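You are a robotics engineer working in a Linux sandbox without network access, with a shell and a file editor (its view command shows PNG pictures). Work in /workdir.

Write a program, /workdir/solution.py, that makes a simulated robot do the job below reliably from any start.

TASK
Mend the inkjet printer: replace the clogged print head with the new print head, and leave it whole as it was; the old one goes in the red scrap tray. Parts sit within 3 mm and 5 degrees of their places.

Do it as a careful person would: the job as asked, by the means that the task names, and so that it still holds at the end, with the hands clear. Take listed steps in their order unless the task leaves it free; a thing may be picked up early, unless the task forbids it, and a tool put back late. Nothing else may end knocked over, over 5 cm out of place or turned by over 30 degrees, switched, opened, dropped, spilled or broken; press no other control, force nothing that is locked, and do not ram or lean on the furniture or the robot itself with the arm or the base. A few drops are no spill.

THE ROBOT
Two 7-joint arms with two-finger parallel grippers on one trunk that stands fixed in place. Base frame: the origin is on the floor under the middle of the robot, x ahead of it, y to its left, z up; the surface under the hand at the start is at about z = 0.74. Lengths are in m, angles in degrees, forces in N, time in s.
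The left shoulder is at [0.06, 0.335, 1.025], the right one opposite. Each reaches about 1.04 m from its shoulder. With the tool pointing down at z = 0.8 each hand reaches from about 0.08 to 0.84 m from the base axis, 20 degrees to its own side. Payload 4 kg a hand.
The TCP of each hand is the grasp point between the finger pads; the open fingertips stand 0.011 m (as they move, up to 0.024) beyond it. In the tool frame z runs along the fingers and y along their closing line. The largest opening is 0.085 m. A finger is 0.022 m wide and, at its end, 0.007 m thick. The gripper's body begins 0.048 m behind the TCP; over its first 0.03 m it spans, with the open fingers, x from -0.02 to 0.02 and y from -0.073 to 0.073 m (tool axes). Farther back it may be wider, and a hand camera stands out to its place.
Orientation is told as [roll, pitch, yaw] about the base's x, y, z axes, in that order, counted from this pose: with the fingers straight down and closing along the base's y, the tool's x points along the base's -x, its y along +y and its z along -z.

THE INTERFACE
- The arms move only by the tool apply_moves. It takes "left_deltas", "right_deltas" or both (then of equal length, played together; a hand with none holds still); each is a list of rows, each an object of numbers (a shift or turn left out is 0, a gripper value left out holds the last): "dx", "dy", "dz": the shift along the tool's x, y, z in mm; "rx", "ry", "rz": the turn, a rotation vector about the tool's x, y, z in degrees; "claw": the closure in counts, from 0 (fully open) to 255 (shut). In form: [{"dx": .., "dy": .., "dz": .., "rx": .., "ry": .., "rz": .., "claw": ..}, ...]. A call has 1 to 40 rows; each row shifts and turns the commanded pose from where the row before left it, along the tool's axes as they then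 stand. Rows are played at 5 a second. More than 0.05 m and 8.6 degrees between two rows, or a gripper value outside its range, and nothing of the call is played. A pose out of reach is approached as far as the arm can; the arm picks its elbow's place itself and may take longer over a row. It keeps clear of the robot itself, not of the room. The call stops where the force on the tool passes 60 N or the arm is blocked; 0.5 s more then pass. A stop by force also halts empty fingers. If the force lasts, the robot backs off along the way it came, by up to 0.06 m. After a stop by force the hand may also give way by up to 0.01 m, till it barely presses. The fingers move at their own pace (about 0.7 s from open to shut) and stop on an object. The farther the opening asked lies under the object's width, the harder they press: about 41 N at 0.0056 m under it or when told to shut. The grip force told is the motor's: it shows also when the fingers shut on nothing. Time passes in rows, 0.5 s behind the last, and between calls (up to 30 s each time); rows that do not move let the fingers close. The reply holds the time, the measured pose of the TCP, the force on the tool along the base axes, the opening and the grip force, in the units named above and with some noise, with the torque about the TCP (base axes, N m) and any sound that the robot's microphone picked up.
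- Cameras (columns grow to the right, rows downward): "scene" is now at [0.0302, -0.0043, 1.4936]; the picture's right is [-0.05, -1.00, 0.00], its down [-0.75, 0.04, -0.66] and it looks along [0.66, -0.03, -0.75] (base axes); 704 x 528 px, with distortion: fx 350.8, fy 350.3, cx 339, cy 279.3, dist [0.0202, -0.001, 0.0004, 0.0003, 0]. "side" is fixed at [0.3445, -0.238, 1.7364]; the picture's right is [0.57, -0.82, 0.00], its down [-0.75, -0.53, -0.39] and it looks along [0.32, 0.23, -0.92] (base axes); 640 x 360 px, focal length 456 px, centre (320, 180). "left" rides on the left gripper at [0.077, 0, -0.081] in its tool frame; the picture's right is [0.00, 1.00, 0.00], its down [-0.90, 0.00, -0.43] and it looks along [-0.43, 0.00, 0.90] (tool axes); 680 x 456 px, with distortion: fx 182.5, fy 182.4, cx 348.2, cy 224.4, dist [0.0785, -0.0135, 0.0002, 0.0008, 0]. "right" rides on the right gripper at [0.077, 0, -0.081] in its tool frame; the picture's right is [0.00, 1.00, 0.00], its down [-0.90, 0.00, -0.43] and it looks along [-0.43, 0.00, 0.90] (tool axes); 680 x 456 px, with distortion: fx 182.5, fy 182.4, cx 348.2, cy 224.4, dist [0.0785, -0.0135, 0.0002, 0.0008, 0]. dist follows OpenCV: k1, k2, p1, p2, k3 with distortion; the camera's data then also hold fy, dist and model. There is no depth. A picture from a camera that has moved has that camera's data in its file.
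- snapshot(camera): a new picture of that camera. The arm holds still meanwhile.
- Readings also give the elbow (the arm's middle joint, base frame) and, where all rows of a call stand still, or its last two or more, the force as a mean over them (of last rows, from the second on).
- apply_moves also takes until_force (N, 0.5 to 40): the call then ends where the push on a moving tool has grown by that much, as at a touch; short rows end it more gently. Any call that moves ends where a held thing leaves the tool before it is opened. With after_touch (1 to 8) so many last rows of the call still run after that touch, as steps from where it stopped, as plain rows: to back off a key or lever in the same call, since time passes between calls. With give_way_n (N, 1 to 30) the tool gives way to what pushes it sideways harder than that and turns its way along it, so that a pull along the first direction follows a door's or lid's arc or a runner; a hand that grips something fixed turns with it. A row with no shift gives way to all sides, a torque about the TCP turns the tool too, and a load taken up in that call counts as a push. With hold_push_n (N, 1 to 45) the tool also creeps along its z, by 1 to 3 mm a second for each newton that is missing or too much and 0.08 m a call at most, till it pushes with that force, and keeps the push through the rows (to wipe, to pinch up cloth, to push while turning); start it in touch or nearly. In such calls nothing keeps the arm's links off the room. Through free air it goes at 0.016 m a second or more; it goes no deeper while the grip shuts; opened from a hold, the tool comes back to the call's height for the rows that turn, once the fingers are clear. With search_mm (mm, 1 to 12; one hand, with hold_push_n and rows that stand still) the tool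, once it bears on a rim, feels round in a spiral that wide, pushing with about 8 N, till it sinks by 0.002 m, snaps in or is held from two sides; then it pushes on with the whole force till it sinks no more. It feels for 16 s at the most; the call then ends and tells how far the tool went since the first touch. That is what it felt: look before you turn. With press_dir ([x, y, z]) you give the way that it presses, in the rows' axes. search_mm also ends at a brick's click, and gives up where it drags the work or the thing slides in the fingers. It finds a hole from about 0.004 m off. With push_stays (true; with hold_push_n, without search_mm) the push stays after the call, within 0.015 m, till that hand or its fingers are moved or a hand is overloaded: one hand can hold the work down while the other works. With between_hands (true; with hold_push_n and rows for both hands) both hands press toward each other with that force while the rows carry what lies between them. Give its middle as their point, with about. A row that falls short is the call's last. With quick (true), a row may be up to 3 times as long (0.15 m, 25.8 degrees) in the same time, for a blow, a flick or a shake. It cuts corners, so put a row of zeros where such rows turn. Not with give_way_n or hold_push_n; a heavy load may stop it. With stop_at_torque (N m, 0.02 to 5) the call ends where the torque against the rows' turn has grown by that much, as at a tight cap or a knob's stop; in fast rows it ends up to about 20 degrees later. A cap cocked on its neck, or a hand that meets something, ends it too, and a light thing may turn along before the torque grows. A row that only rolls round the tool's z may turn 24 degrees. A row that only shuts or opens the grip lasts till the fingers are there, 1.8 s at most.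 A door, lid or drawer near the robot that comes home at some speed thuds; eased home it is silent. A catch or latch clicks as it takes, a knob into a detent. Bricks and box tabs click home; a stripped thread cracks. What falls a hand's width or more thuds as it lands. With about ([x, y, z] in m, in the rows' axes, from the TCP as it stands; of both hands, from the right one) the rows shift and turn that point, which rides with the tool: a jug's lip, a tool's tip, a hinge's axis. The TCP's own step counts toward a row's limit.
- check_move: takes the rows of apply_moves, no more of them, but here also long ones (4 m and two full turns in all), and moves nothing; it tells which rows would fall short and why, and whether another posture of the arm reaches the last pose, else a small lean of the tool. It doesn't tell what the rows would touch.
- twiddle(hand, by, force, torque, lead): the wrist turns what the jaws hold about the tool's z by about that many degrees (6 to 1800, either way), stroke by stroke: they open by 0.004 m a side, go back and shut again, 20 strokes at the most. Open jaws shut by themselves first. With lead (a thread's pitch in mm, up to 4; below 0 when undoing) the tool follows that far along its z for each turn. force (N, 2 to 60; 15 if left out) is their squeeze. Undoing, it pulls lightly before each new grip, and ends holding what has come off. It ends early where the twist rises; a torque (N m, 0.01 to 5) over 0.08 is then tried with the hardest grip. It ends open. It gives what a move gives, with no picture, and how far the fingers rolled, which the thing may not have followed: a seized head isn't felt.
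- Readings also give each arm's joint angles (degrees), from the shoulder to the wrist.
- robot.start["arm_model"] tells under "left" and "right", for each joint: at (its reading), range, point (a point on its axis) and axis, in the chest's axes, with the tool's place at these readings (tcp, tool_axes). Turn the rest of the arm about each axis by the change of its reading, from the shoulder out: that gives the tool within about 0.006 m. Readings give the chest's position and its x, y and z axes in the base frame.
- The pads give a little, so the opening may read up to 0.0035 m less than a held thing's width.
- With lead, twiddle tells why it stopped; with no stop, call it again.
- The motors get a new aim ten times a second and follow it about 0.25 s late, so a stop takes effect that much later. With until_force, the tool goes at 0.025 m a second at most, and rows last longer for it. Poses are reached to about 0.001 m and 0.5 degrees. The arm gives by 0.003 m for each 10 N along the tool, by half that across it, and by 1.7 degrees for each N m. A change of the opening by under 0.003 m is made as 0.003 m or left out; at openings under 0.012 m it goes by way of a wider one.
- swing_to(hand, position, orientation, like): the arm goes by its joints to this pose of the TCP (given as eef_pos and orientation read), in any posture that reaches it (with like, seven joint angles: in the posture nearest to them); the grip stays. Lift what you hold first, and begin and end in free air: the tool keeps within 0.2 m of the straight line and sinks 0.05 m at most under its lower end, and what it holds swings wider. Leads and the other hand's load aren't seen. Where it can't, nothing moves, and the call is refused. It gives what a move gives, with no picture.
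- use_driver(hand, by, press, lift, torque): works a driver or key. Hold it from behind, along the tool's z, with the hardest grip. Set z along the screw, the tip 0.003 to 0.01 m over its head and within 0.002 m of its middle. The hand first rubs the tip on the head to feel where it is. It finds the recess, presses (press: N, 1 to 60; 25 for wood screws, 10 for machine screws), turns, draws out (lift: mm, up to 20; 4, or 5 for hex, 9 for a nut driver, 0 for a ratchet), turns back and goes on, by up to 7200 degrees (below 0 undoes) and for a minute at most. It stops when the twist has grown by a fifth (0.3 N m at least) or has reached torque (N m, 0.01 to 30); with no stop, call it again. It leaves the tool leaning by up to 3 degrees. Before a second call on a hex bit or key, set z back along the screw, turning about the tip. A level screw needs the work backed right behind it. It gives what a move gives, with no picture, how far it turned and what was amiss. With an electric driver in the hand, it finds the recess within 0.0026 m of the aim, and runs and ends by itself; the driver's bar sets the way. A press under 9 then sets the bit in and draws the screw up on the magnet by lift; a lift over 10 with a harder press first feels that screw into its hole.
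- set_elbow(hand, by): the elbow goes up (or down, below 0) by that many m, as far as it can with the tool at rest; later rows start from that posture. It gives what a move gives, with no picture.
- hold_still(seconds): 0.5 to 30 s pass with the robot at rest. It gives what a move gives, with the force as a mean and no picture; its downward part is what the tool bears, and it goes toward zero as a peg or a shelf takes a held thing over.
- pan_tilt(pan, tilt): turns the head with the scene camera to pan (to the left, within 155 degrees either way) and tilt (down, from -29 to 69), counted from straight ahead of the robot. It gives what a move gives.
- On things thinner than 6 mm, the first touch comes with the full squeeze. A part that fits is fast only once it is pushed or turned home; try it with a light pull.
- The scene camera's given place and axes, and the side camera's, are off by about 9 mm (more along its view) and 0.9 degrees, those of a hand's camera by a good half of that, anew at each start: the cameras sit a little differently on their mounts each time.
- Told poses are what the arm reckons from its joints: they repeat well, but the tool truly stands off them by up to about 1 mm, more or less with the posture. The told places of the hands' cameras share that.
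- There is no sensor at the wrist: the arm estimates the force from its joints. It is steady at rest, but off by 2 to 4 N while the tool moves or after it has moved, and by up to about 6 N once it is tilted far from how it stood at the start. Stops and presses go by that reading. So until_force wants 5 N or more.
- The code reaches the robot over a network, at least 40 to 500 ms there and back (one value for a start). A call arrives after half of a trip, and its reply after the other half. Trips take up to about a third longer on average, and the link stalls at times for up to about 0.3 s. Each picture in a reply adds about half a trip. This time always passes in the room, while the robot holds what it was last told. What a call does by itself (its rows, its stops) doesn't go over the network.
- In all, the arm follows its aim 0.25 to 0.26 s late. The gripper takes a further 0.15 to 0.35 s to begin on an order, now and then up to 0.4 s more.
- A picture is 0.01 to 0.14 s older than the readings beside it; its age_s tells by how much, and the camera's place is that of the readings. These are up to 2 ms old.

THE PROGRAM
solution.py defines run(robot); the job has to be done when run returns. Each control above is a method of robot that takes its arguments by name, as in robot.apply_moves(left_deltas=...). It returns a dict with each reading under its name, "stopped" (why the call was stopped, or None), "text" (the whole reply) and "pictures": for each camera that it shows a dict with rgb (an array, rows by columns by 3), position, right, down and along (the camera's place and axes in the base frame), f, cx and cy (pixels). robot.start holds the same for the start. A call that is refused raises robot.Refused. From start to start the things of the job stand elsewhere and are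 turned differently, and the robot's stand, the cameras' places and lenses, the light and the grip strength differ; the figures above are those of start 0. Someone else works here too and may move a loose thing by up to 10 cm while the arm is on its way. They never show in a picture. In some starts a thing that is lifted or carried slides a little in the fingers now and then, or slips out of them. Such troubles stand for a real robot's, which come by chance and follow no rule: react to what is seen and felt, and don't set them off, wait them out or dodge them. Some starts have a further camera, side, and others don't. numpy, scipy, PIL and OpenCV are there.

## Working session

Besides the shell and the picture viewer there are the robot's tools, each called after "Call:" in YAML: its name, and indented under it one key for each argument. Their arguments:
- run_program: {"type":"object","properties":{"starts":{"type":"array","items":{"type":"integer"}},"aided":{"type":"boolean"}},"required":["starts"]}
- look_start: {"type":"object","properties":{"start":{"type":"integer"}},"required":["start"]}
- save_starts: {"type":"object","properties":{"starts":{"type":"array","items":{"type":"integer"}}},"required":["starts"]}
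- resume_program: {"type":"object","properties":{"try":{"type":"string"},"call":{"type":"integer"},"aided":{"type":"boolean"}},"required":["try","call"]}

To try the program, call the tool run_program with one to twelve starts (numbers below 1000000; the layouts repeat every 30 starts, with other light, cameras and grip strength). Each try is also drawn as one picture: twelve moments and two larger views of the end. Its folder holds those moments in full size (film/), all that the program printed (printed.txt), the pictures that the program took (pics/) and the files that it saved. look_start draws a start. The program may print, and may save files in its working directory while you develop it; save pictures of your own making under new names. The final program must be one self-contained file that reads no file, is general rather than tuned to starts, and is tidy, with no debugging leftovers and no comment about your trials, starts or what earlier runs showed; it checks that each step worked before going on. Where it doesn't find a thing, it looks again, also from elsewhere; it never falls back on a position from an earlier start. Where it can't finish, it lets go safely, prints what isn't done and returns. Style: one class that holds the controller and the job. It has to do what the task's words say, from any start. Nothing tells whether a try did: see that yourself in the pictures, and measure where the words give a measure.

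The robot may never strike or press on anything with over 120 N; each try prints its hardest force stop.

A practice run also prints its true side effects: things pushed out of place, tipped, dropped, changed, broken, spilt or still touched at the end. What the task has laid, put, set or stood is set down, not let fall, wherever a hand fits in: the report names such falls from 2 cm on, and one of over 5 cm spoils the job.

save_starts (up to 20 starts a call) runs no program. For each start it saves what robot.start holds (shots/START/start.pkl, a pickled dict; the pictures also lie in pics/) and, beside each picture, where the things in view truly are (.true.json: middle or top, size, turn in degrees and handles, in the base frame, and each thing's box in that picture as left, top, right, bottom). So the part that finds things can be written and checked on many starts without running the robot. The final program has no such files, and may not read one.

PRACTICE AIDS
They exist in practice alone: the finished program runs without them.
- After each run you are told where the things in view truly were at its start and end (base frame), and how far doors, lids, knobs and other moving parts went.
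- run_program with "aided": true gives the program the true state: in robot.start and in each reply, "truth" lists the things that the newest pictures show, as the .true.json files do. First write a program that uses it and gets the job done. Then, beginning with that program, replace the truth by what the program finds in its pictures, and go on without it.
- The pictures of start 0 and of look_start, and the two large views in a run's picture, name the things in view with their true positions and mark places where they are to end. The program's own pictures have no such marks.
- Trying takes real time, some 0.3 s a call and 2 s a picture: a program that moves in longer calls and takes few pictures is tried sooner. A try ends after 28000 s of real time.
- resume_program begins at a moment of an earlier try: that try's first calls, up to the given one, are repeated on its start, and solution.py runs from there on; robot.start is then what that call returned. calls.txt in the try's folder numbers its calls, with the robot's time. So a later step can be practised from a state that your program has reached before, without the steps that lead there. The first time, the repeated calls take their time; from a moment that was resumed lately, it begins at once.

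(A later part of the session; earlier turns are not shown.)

```bash
cd /workdir; ls; ls dev runs; cat dev/e4.py
```

```text
dev
pics
runs
shots
solution.py
start0
dev:
base.py
e1.py
e2.py
e3.py
e4.py
e5.py
lib4.py
mont.py
ortho.py
tr.py
tri.py

runs:
003_start0
004_start0
005_start0
006_start0
007_start0
007_start1
008_start0
009_start1
009_start2
import numpy as np, cv2, pickle
from scipy.spatial.transform import Rotation as Rot
DOWN = np.diag([-1.0, 1.0, -1.0])
def spin(deg): return Rot.from_euler('z', deg, degrees=True).as_matrix()
def tool(yaw, rx=0., ry=0.): return spin(yaw) @ Rot.from_rotvec([rx, ry, 0], degrees=True).as_matrix() @ DOWN
def split(R):
    M = R @ DOWN; q = Rot.from_matrix(M).as_quat(); yaw = np.degrees(2*np.arctan2(q[2], q[3]))
    return np.r_[yaw, Rot.from_matrix(spin(-yaw) @ M).as_rotvec(degrees=True)[:2]]
UP=np.array([0,0,1.])
NAMES=dict(colour='colour ink cartridge',black='black ink cartridge',old='clogged print head',new='new print head',tray='red scrap tray',printer='inkjet printer')
class Job:
    def __init__(s, robot):
        s.r=robot; s.last=robot.start; s.truth={}; s.n=0; s.note(robot.start); s.aim={h:s.pose(h) for h in ('left','right')}
    def note(s, rep):
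        if 'left_eef_pos' in rep: s.last=rep
        for o in rep.get('truth') or []: s.truth[o['name']]=o
        return rep
    def T(s,n): return s.truth[NAMES[n]]
    def pt(s,n,tag=''):
        o=s.T(n); print('   TRUE',tag,n,o['centre'],o['yaw'],o['tilt'])
    def pose(s,h): return np.array(s.last[h+'_eef_pos']), Rot.from_euler('xyz',s.last[h+'_orientation'],degrees=True).as_matrix()@DOWN
    def rows(s,h,pts,step,turn=8.):
        p,R=s.aim[h]; a=split(R); sg=1 if h=='right' else -1
        j7=s.last[h+'_joint angles'][6]; sh=np.array([0.06,-0.335*sg,1.025]); out=[]
        az=lambda p,R: np.degrees(np.arctan2(*(p-0.31*R[:,2]-sh)[1::-1]))
        for q,Q in pts:
            q=np.array(q,float); Q=R if Q is None else Q; b=split(Q)
            d=(b[0]-a[0]+180)%360-180; j=j7+sg*(d-(az(q,Q)-az(p,R)))
            if abs(j)>180 and abs(d)>20: d-=sg*360*np.sign(j); j-=360*np.sign(j)
            b[0]=a[0]+d; j7=j
            n=max(1,int(np.ceil(max(np.linalg.norm(q-p)/step,(abs(d)+np.linalg.norm(b[1:]-a[1:]))/turn))))
            for i in range(1,n+1):
                N=tool(*(a+(b-a)*i/n))
                out.append(dict(zip(('dx','dy','dz','rx','ry','rz'),map(float,np.r_[R.T@(q-p)*1000/n,Rot.from_matrix(R.T@N).as_rotvec(degrees=True)])))); R=N
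            p,a=q,b
        return out,(p,R)
    def go(s,h,*pts,step=0.04,claw=None,**kw):
        pts=[p if isinstance(p,tuple) else (p,None) for p in pts]
        rows,end=s.rows(h,pts,step); p0=s.aim[h][0]
        if claw is not None: rows[0]['claw']=claw
        while rows:
            s.note(s.r.apply_moves(**{h+'_deltas':rows[:40]},**kw)); rows=rows[40:]
            if s.last['stopped']: break
        p,R=s.pose(h)
        if s.last['stopped'] and len(pts)==1 and np.linalg.norm(end[0]-p0)>1e-4:
            u=(end[0]-p0)/np.linalg.norm(end[0]-p0); end=(p0+u*(u@(p-p0)),end[1])
        if np.linalg.norm(p-end[0])>0.025 or np.degrees(Rot.from_matrix(R.T@end[1]).magnitude())>5: print('RESYNC'); end=(p,R)
        s.aim[h]=end; s.show(h,'go %s'%np.round(pts[-1][0],4)); return not s.last['stopped']
    def show(s,h,tag=''):
        l=s.last
        print(tag,'| t',l['t'],h[0],l[h+'_eef_pos'],l[h+'_orientation'],'F',l[h+'_force'],'w',l[h+'_gripper_width'],l[h+'_grasp_force'],'j7',l[h+'_joint angles'][6],(l['stopped'] or '')[:110],l.get('heard',''))
    def claw(s,h,c):
        s.note(s.r.apply_moves(**{h+'_deltas':[dict(claw=c)]})); s.show(h,'claw %d'%c)
    def snap(s,cam,name):
        rep=s.note(s.r.snapshot(camera=cam)); p=rep['pictures'][cam]; s.n+=1; name='%02d_%s'%(s.n,name)
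        pickle.dump(dict(p,hand=cam,rep={k:v for k,v in s.last.items() if k!='pictures'},truth=rep.get('truth')),open(name+'.pkl','wb')); cv2.imwrite(name+'.png',p['rgb'][...,::-1])
    def grasp(s,n,tilt=0,turn=0):
        o=s.T(n); c=np.array(o['centre']); y=o['yaw']
        if n in('old','new'): return c+spin(y)@[0,-0.028,0.032], tool(y+180)
        return c+UP*0.0335, tool(y+180)
    def pull(s,n):
        h='right'; g,R=s.grasp(n); cl=175 if n=='old' else 50
        s.go(h,(g+UP*0.06,R),claw=cl); s.snap(h,'above_'+n); s.pt(n,'above')
        s.go(h,g+UP*0.015); s.go(h,g,step=0.01,until_force=8); s.claw(h,255)
        for i in range(8):
            s.go(h,s.aim[h][0]+UP*0.003)
            print('      left F',s.last['left_force'])
            if 'pop' in s.last['text']: break
        else: raise SystemExit('no pop')
        s.go(h,g+UP*0.065,step=0.02); s.snap(h,'held_'+n); s.pt(n,'pulled'); s.pt('printer')
        return g
    def hold(s):
        H=np.r_[s.T('printer')['centre'][:2],0]+[-0.024,0,0]; h='left'
        lean=Rot.from_rotvec(np.radians(38)*np.array([-np.sin(np.radians(125)),np.cos(np.radians(125)),0])).as_matrix()
        R=lean@tool(35); tip=H+[-0.092,0.06,0.824+0.004]; g=tip-R[:,2]*0.024
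        s.go(h,(g+UP*0.08,R),g+UP*0.012,claw=255); s.snap('scene','hold'); s.go(h,g-UP*0.01,step=0.004,until_force=6)
        s.go(h,s.aim[h][0]-UP*0.004); s.go(h,s.aim[h][0]-UP*0.003); s.snap('right','hold')
    def put(s,h,n,g,R,cl):
        p=s.aim[h][0]; via=[]
        if h=='left':
            H=np.array(s.T('printer')['centre']); w=np.array([H[0]-0.22,H[1]+0.29,0.875]); via=[np.r_[p[:2]-[0.02,0],0.875],w]; p=w
        s.go(h,*via,(np.r_[g[:2],p[2]],R),g+UP*0.012); s.snap(h,'put_'+n); s.pt(n,'put')
        s.go(h,g-UP*0.01,step=0.004,until_force=6); s.claw(h,cl); s.go(h,g+UP*0.05); s.snap(h,'laid_'+n); s.pt(n,'laid')
    def pick(s,h,n,g,R,cl,lift):
        s.go(h,(g-R[:,2]*0.06,R),claw=cl); c=np.array(s.T(n)['centre']); s.snap(h,'above_'+n); s.pt(n,'above')
        if np.linalg.norm(c-s.T(n)['centre'])>0.004: print('MOVED'); return False
        s.go(h,g-R[:,2]*0.012); s.go(h,g,step=0.01,until_force=8); s.snap(h,'at_'+n); s.pt(n,'at')
        if np.linalg.norm(c-s.T(n)['centre'])>0.004: print('MOVED late'); s.go(h,g-R[:,2]*0.06); return False
        s.claw(h,255); s.go(h,g+UP*lift); s.snap(h,'held_'+n); s.pt(n,'lifted'); return True
    def ferry(s,n,to,z):
        h='left'
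        for k in range(3):
            o=s.T(n); c=np.array(o['centre']); y=o['yaw']; best=None
            for t in (0,90,180,270):
                for tilt in range(-40,41,5):
                    R=tool(y+t,0,tilt); tab=c+spin(y)@[0,-0.028,0.009+0.011*abs(np.sin(np.radians(tilt)))]; g=tab-R[:,2]*0.023
                    w=g-0.31*R[:,2]+UP*0.05-[0.06,0.335,1.025]; yy=(y+t+25)%360
                    cost=abs(tilt)+1000*max(0,np.linalg.norm(w)-0.705)*10+(8 if t%180 else 0)+(100 if not 25<yy<320 else 0)
                    if best is None or cost<best[0]: best=cost,t,tilt,g,R
            _,t,tilt,g,R=best; print('ferry',n,best[:3])
            s.go(h,(np.r_[g[:2]-R[:2,2]*0.12-[0.04,0],0.92],R))
            if s.pick(h,n,g,R,110 if t%180 else 160,0.055): break
        best=None
        for y2 in range(-120,100,15) if n=='new' else range(-180,180,15):
            R2=spin(y2-y)@R; g2=np.r_[to[:2],z+0.025]+spin(y2-y)@(g-c); yy=(y2+t+50)%360
            cost=abs(yy-180)*0.2+ (R2[:2,2]@(np.array([0.06,0.335])-to[:2]))*300+abs(y2+90)*0.05
            if best is None or cost<best[0]: best=cost,g2,R2,y2
        print('to',best[3])
        s.put(h,n,best[1],best[2],110 if t%180 else 160)
        s.go(h,np.r_[best[1][:2],0.93],(np.array([0.4,0.35,1.0]),tool(90)))
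    def insert(s,n,g0):
        h='right'; cl=160 if n=='new' else 30
        for k in range(3):
            g,R=s.grasp(n); s.go(h,(np.r_[g[:2],0.93],R))
            if s.pick(h,n,g,R,cl,0.04): break
        s.go(h,np.r_[g[:2],g0[2]+0.065],(g0+UP*0.065,tool(90)),g0+UP*(0.04 if n=='new' else 0.03 if n=='black' else 0.06)); s.snap(h,'over_'+n); s.pt(n,'over')
        s.go(h,g0-UP*0.004,step=0.004,until_force=8); s.snap(h,'touch_'+n); s.pt(n,'touch')
        for i in range(9):
            s.go(h,s.aim[h][0]-UP*0.002)
            if 'click' in s.last['text'] or s.last[h+'_force'][2]>42: break
        s.snap(h,'in_'+n); s.pt(n,'pressed')
        s.go(h,s.pose(h)[0]+UP*0.002); s.claw(h,175 if n=='new' else 50); s.go(h,g0+UP*0.06); s.snap(h,'done_'+n); s.pt(n,'done')
def run(robot):
    s=Job(robot); h='right'; H=np.array(s.T('old')['centre'])
    s.go('left',(np.array([0.4,0.35,1.0]),tool(90))); s.snap('scene','scene')
    s.go(h,(np.r_[H[:2],0.98],tool(90))); s.snap(h,'high')
    G={}; s.hold()
    for n,dy in (('colour',-0.17),('black',-0.08)):
        G[n]=s.pull(n); s.put(h,n,np.array([H[0]-0.21,H[1]+dy,0.7995]),tool(90),30); s.go(h,np.r_[s.aim[h][0][:2],0.93])
    G['new']=s.pull('old'); s.go('left',s.aim['left'][0]+UP*0.1,(np.array([0.4,0.35,1.0]),tool(90))); spot=np.array([H[0]-0.22,H[1]+0.12,0.797])
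    s.put(h,'old',spot+[-0.028,0,0],tool(90),160); s.go(h,np.r_[spot[:2],0.93],np.array([0.4,-0.4,1.0])); s.snap('scene','scene')
    s.ferry('old',np.array(s.T('tray')['centre']),0.744); s.snap('scene','scene')
    s.ferry('new',spot,0.74); s.snap('scene','scene')
    for n in ('new','black','colour'): s.insert(n,G[n]); s.snap('scene','scene')
    s.go(h,np.r_[H[:2]-[0.1,0.1],1.0])
```

```bash
cd /workdir; cat dev/base.py dev/tri.py dev/ortho.py dev/mont.py dev/tr.py; ls runs/009_start1 | head -80
```

```text
import numpy as np, cv2, pickle
from scipy.spatial.transform import Rotation as Rot
DOWN = np.diag([-1.0, 1.0, -1.0])
def ori(roll=0, pitch=0, yaw=0):
    return Rot.from_euler('xyz', [roll, pitch, yaw], degrees=True).as_matrix() @ DOWN
class Dev:
    def __init__(s, robot):
        s.r = robot; s.last = robot.start; s.n = 0; s.truth = {}
        s.upd(robot.start)
    def upd(s, rep):
        if 'left_eef_pos' in rep: s.last = rep
        t = rep.get('truth')
        if t:
            for o in (t['things'] if isinstance(t, dict) else t): s.truth[o['name']] = o
        return rep
    def pose(s, h):
        return np.array(s.last[h + '_eef_pos']), ori(*s.last[h + '_orientation'])
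    def rows(s, h, pts, step=0.04, turn=8.0):
        p, R = s.pose(h); out = []
        for q, Q in pts:
            q = np.array(q, float); Q = R if Q is None else Q
            rv = Rot.from_matrix(R.T @ Q).as_rotvec()
            n = max(1, int(np.ceil(max(np.linalg.norm(q - p) / step, np.degrees(np.linalg.norm(rv)) / turn))))
            d = (q - p) / n
            for i in range(n):
                l = R.T @ d * 1000; a = np.degrees(rv / n)
                out.append(dict(dx=l[0], dy=l[1], dz=l[2], rx=a[0], ry=a[1], rz=a[2]))
                R = R @ Rot.from_rotvec(rv / n).as_matrix()
            p = q
        return [{k: float(v) for k, v in r.items()} for r in out]
    def go(s, h, q, Q=None, step=0.04, claw=None, **kw):
        rows = s.rows(h, [(q, Q)], step)
        if claw is not None: rows[0]['claw'] = claw
        while rows:
            s.upd(s.r.apply_moves(**{h + '_deltas': rows[:40]}, **kw)); rows = rows[40:]
            if s.last['stopped']: break
        s.show(h, 'go %s' % np.round(q, 4))
        return s.last
    def claw(s, h, c):
        s.upd(s.r.apply_moves(**{h + '_deltas': [dict(claw=c)]})); s.show(h, 'claw %d' % c)
    def show(s, h, tag=''):
        l = s.last
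        print(tag, '| t', l['t'], h, l[h + '_eef_pos'], l[h + '_orientation'], 'F', l[h + '_force'], 'T', l[h + '_wrist_torque'], 'w', l[h + '_gripper_width'], l[h + '_grasp_force'], 'stop', l['stopped'], [x for x in l['text'].split('\n') if 'sound' in x.lower() or 'heard' in x.lower()])
    def snap(s, cam, name):
        rep = s.upd(s.r.snapshot(camera=cam)); p = rep['pictures'][cam]
        cv2.imwrite(name + '.png', p['rgb'][..., ::-1])
        pickle.dump(dict(p, rep={k: v for k, v in s.last.items() if k != 'pictures'}, truth=rep.get('truth')), open(name + '.pkl', 'wb'))
        return p
import numpy as np, pickle, cv2, sys
sys.path.insert(0,'dev')
from base import *
from scipy.optimize import least_squares
def load(f): return pickle.load(open(f+'.pkl','rb'))
def cam(p,e=np.zeros(6)):
    R=np.array([p['right'],p['down'],p['along']]).T
    u,_,vt=np.linalg.svd(R);R=u@vt
    return np.array(p['position'])+R@e[:3], R@Rot.from_rotvec(e[3:]).as_matrix()
def proj(p,X,e=np.zeros(6)):
    c,R=cam(p,e); q=(np.atleast_2d(X)-c)@R
    K=np.array([[p['f'],0,p['cx']],[0,p.get('fy',p['f']),p['cy']],[0,0,1]])
    return cv2.projectPoints(q,np.zeros(3),np.zeros(3),K,np.array(p.get('dist',[0]*5),float))[0][:,0]
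def bundle(pics,obs,x0,e=None):
    names=sorted({n for o in obs.values() for n in o})
    def res(v):
        ee=v[:6] if e is None else e
        r=[v[:3]/0.005*0.5,v[3:6]/0.009*0.5]
        for k,o in obs.items():
            for n,uv in o.items():
                i=names.index(n); r.append(proj(pics[k],v[6+3*i:9+3*i],ee)[0]-uv)
        return np.concatenate(r)
    s=least_squares(res,np.r_[np.zeros(6),np.tile(x0,len(names))],x_scale=1e-3)
    print('rms',np.sqrt(np.mean(s.fun[6:]**2)),'e',np.round(s.x[:3]*1000,2),np.round(np.degrees(s.x[3:6]),2))
    return s.x[:6],{n:s.x[6+3*i:9+3*i] for i,n in enumerate(names)}
if __name__=='__main__':
    pics={k:load('runs/005_start0/c%d'%k) for k in range(6)}
    raw={0:dict(Y=(281,291),M=(329,291),C=(377,291),K=(330,365),tRr=(441,334),tFr=(472,334),tFl=(463,432),tRl=(436,432),wRr=(183,241),wFr=(509,243),wRl=(209,432),backin_r=(230,260),hw_rear_r=(426,261),hw_front_r=(459,261),fw_rear_r=(470,261),fw_front_r=(506,261)),
     1:dict(Y=(933,83),M=(990,84),C=(1048,83),K=(993,187),tRr=(1133,72),tFr=(1172,72),tFl=(1153,219),tRl=(1119,219),wRl=(847,259),wFl=(1174,259),backin_l=(890,240),hw_rear_r=(1110,10),hw_front_r=(1152,9),fw_rear_r=(1164,8),fw_front_r=(1208,7),backin_r=(868,12)),
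     2:dict(C=(1636,90),M=(1639,147),Y=(1641,200),K=(1733,146),tRr=(1601,28),tRl=(1753,28),wRr=(1567,295),wRl=(1788,294),backin_r=(1584,254),backin_l=(1773,253),hw_rear_r=(1566,40)),
     3:dict(M=(310,1003),Y=(312,1043),K=(392,1002),tFr=(279,941),tFl=(406,941),tRr=(282,970),tRl=(404,970),wFr=(219,868),wFl=(466,867),wRr=(247,1132),wRl=(443,1131),fw_front_r=(239,868),fw_rear_r=(244,905)),
     4:dict(Y=(1045,919),M=(1045,961),C=(1044,999),K=(967,962),tRl=(968,1096),tRr=(1064,1096),tFl=(969,1116),tFr=(1063,1116),wRl=(900,860),wRr=(1123,856),backin_l=(920,898),backin_r=(1103,896),hw_rear_r=(1093,1049)),
     5:dict(Y=(1718,757),M=(1717,817),C=(1717,870),K=(1620,818),tRl=(1620,967),tRr=(1743,967),tFl=(1622,995),tFr=(1741,995))}
    obs={k:{n:np.array([((u-667*(k%3))+.5)/2.9-.5+230,((v-667*(k//3))+.5)/2.9-.5+120]) for n,(u,v) in o.items()} for k,o in raw.items()}
    e,P=bundle(pics,obs,[0.666,-0.24,0.84])
    for n,x in P.items(): print(n,np.round((x-[0.666,-0.24,0.81])*1000,1))
    for k in (0,2,4):
        p=pics[k]; t=np.array(p['rep']['right_eef_pos']); R=ori(*p['rep']['right_orientation']); c,Rc=cam(p)
        print(np.round(R.T@(c-t),4),np.round(R.T@Rc,4).tolist())
import sys; sys.path.insert(0,'dev')
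from tri import *
def ortho(p,c,z,hx,hy,res,e=np.zeros(6),yaw=0):
    xs=np.arange(hx,-hx,-res); ys=np.arange(hy,-hy,-res)
    X,Y=np.meshgrid(xs,ys,indexing='ij'); a=np.radians(yaw)
    P=np.stack([c[0]+X*np.cos(a)-Y*np.sin(a),c[1]+X*np.sin(a)+Y*np.cos(a),0*X+z],-1).reshape(-1,3)
    cc,R=cam(p,e); q=(P-cc)@R; n=q[:,:2]/np.maximum(q[:,2:],1e-3); r2=(n**2).sum(1,keepdims=True); k=p.get('dist',[0]*5)
    uv=proj(p,P,e); uv[(r2[:,0]>4.5)|(q[:,2]<0.01)]=-10
    uv=uv.reshape(*X.shape,2).astype(np.float32)
    return cv2.remap(p['rgb'][...,::-1],uv[...,0],uv[...,1],cv2.INTER_CUBIC)
def grid(im,hx,hy,res,step):
    im=im.copy()
    for v in np.arange(-np.floor(hx/step)*step,hx,step):
        r=int(round((hx-v)/res)); cv2.line(im,(0,r),(10,r),(0,255,0)); cv2.putText(im,'%d'%round(v*1000),(12,r+4),0,0.35,(0,255,0))
    for v in np.arange(-np.floor(hy/step)*step,hy,step):
        c=int(round((hy-v)/res)); cv2.line(im,(c,0),(c,10),(0,255,0)); cv2.putText(im,'%d'%round(v*1000),(c-10,22),0,0.35,(0,255,0))
    return im
import sys,cv2,numpy as np
# usage: mont.py out cols scale x0,y0,x1,y1 files...
out,cols,sc,box=sys.argv[1],int(sys.argv[2]),float(sys.argv[3]),sys.argv[4]
ims=[]
for f in sys.argv[5:]:
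    im=cv2.imread(f)
    if box!='-':
        x0,y0,x1,y1=map(int,box.split(',')); im=im[y0:y1,x0:x1]
    im=cv2.resize(im,None,fx=sc,fy=sc,interpolation=cv2.INTER_CUBIC if sc>=1 else cv2.INTER_AREA)
    cv2.putText(im,'/'.join(f.split('/')[-2:])[-40:],(3,14),0,0.5,(0,255,0),1)
    ims.append(im)
h=max(i.shape[0] for i in ims);w=max(i.shape[1] for i in ims)
ims=[cv2.copyMakeBorder(i,0,h-i.shape[0],0,w-i.shape[1],0) for i in ims]
while len(ims)%cols: ims.append(ims[0]*0)
cv2.imwrite(out,np.vstack([np.hstack(ims[i:i+cols]) for i in range(0,len(ims),cols)]))
import pickle,glob,sys
last={}
for f in sorted(glob.glob(sys.argv[1]+'/*.pkl')):
    p=pickle.load(open(f,'rb'))
    for o in p.get('truth') or []:
        if o['name'] in sys.argv[2:]:
            v=(o['centre'],o['yaw'],o['tilt'])
            if last.get(o['name'])!=v: print(f.split('/')[-1],p['rep']['t'],o['name'],v); last[o['name']]=v
01_scene.pkl
01_scene.png
02_high.pkl
02_high.png
03_hold.pkl
03_hold.png
04_hold.pkl
04_hold.png
05_above_colour.pkl
05_above_colour.png
06_held_colour.pkl
06_held_colour.png
07_put_colour.pkl
07_put_colour.png
08_laid_colour.pkl
08_laid_colour.png
09_above_black.pkl
09_above_black.png
10_held_black.pkl
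10_held_black.png
11_put_black.pkl
11_put_black.png
12_laid_black.pkl
12_laid_black.png
13_above_old.pkl
13_above_old.png
14_held_old.pkl
14_held_old.png
15_put_old.pkl
15_put_old.png
16_laid_old.pkl
16_laid_old.png
17_scene.pkl
17_scene.png
18_above_old.pkl
18_above_old.png
19_at_old.pkl
19_at_old.png
20_held_old.pkl
20_held_old.png
21_put_old.pkl
21_put_old.png
22_laid_old.pkl
22_laid_old.png
23_scene.pkl
23_scene.png
24_above_new.pkl
24_above_new.png
25_at_new.pkl
25_at_new.png
26_held_new.pkl
26_held_new.png
27_put_new.pkl
27_put_new.png
28_laid_new.pkl
28_laid_new.png
29_scene.pkl
29_scene.png
30_above_new.pkl
30_above_new.png
31_at_new.pkl
31_at_new.png
32_held_new.pkl
32_held_new.png
33_over_new.pkl
33_over_new.png
34_touch_new.pkl
34_touch_new.png
35_in_new.pkl
35_in_new.png
36_done_new.pkl
36_done_new.png
37_scene.pkl
37_scene.png
38_above_black.pkl
38_above_black.png
39_at_black.pkl
39_at_black.png
40_held_black.pkl
40_held_black.png
```

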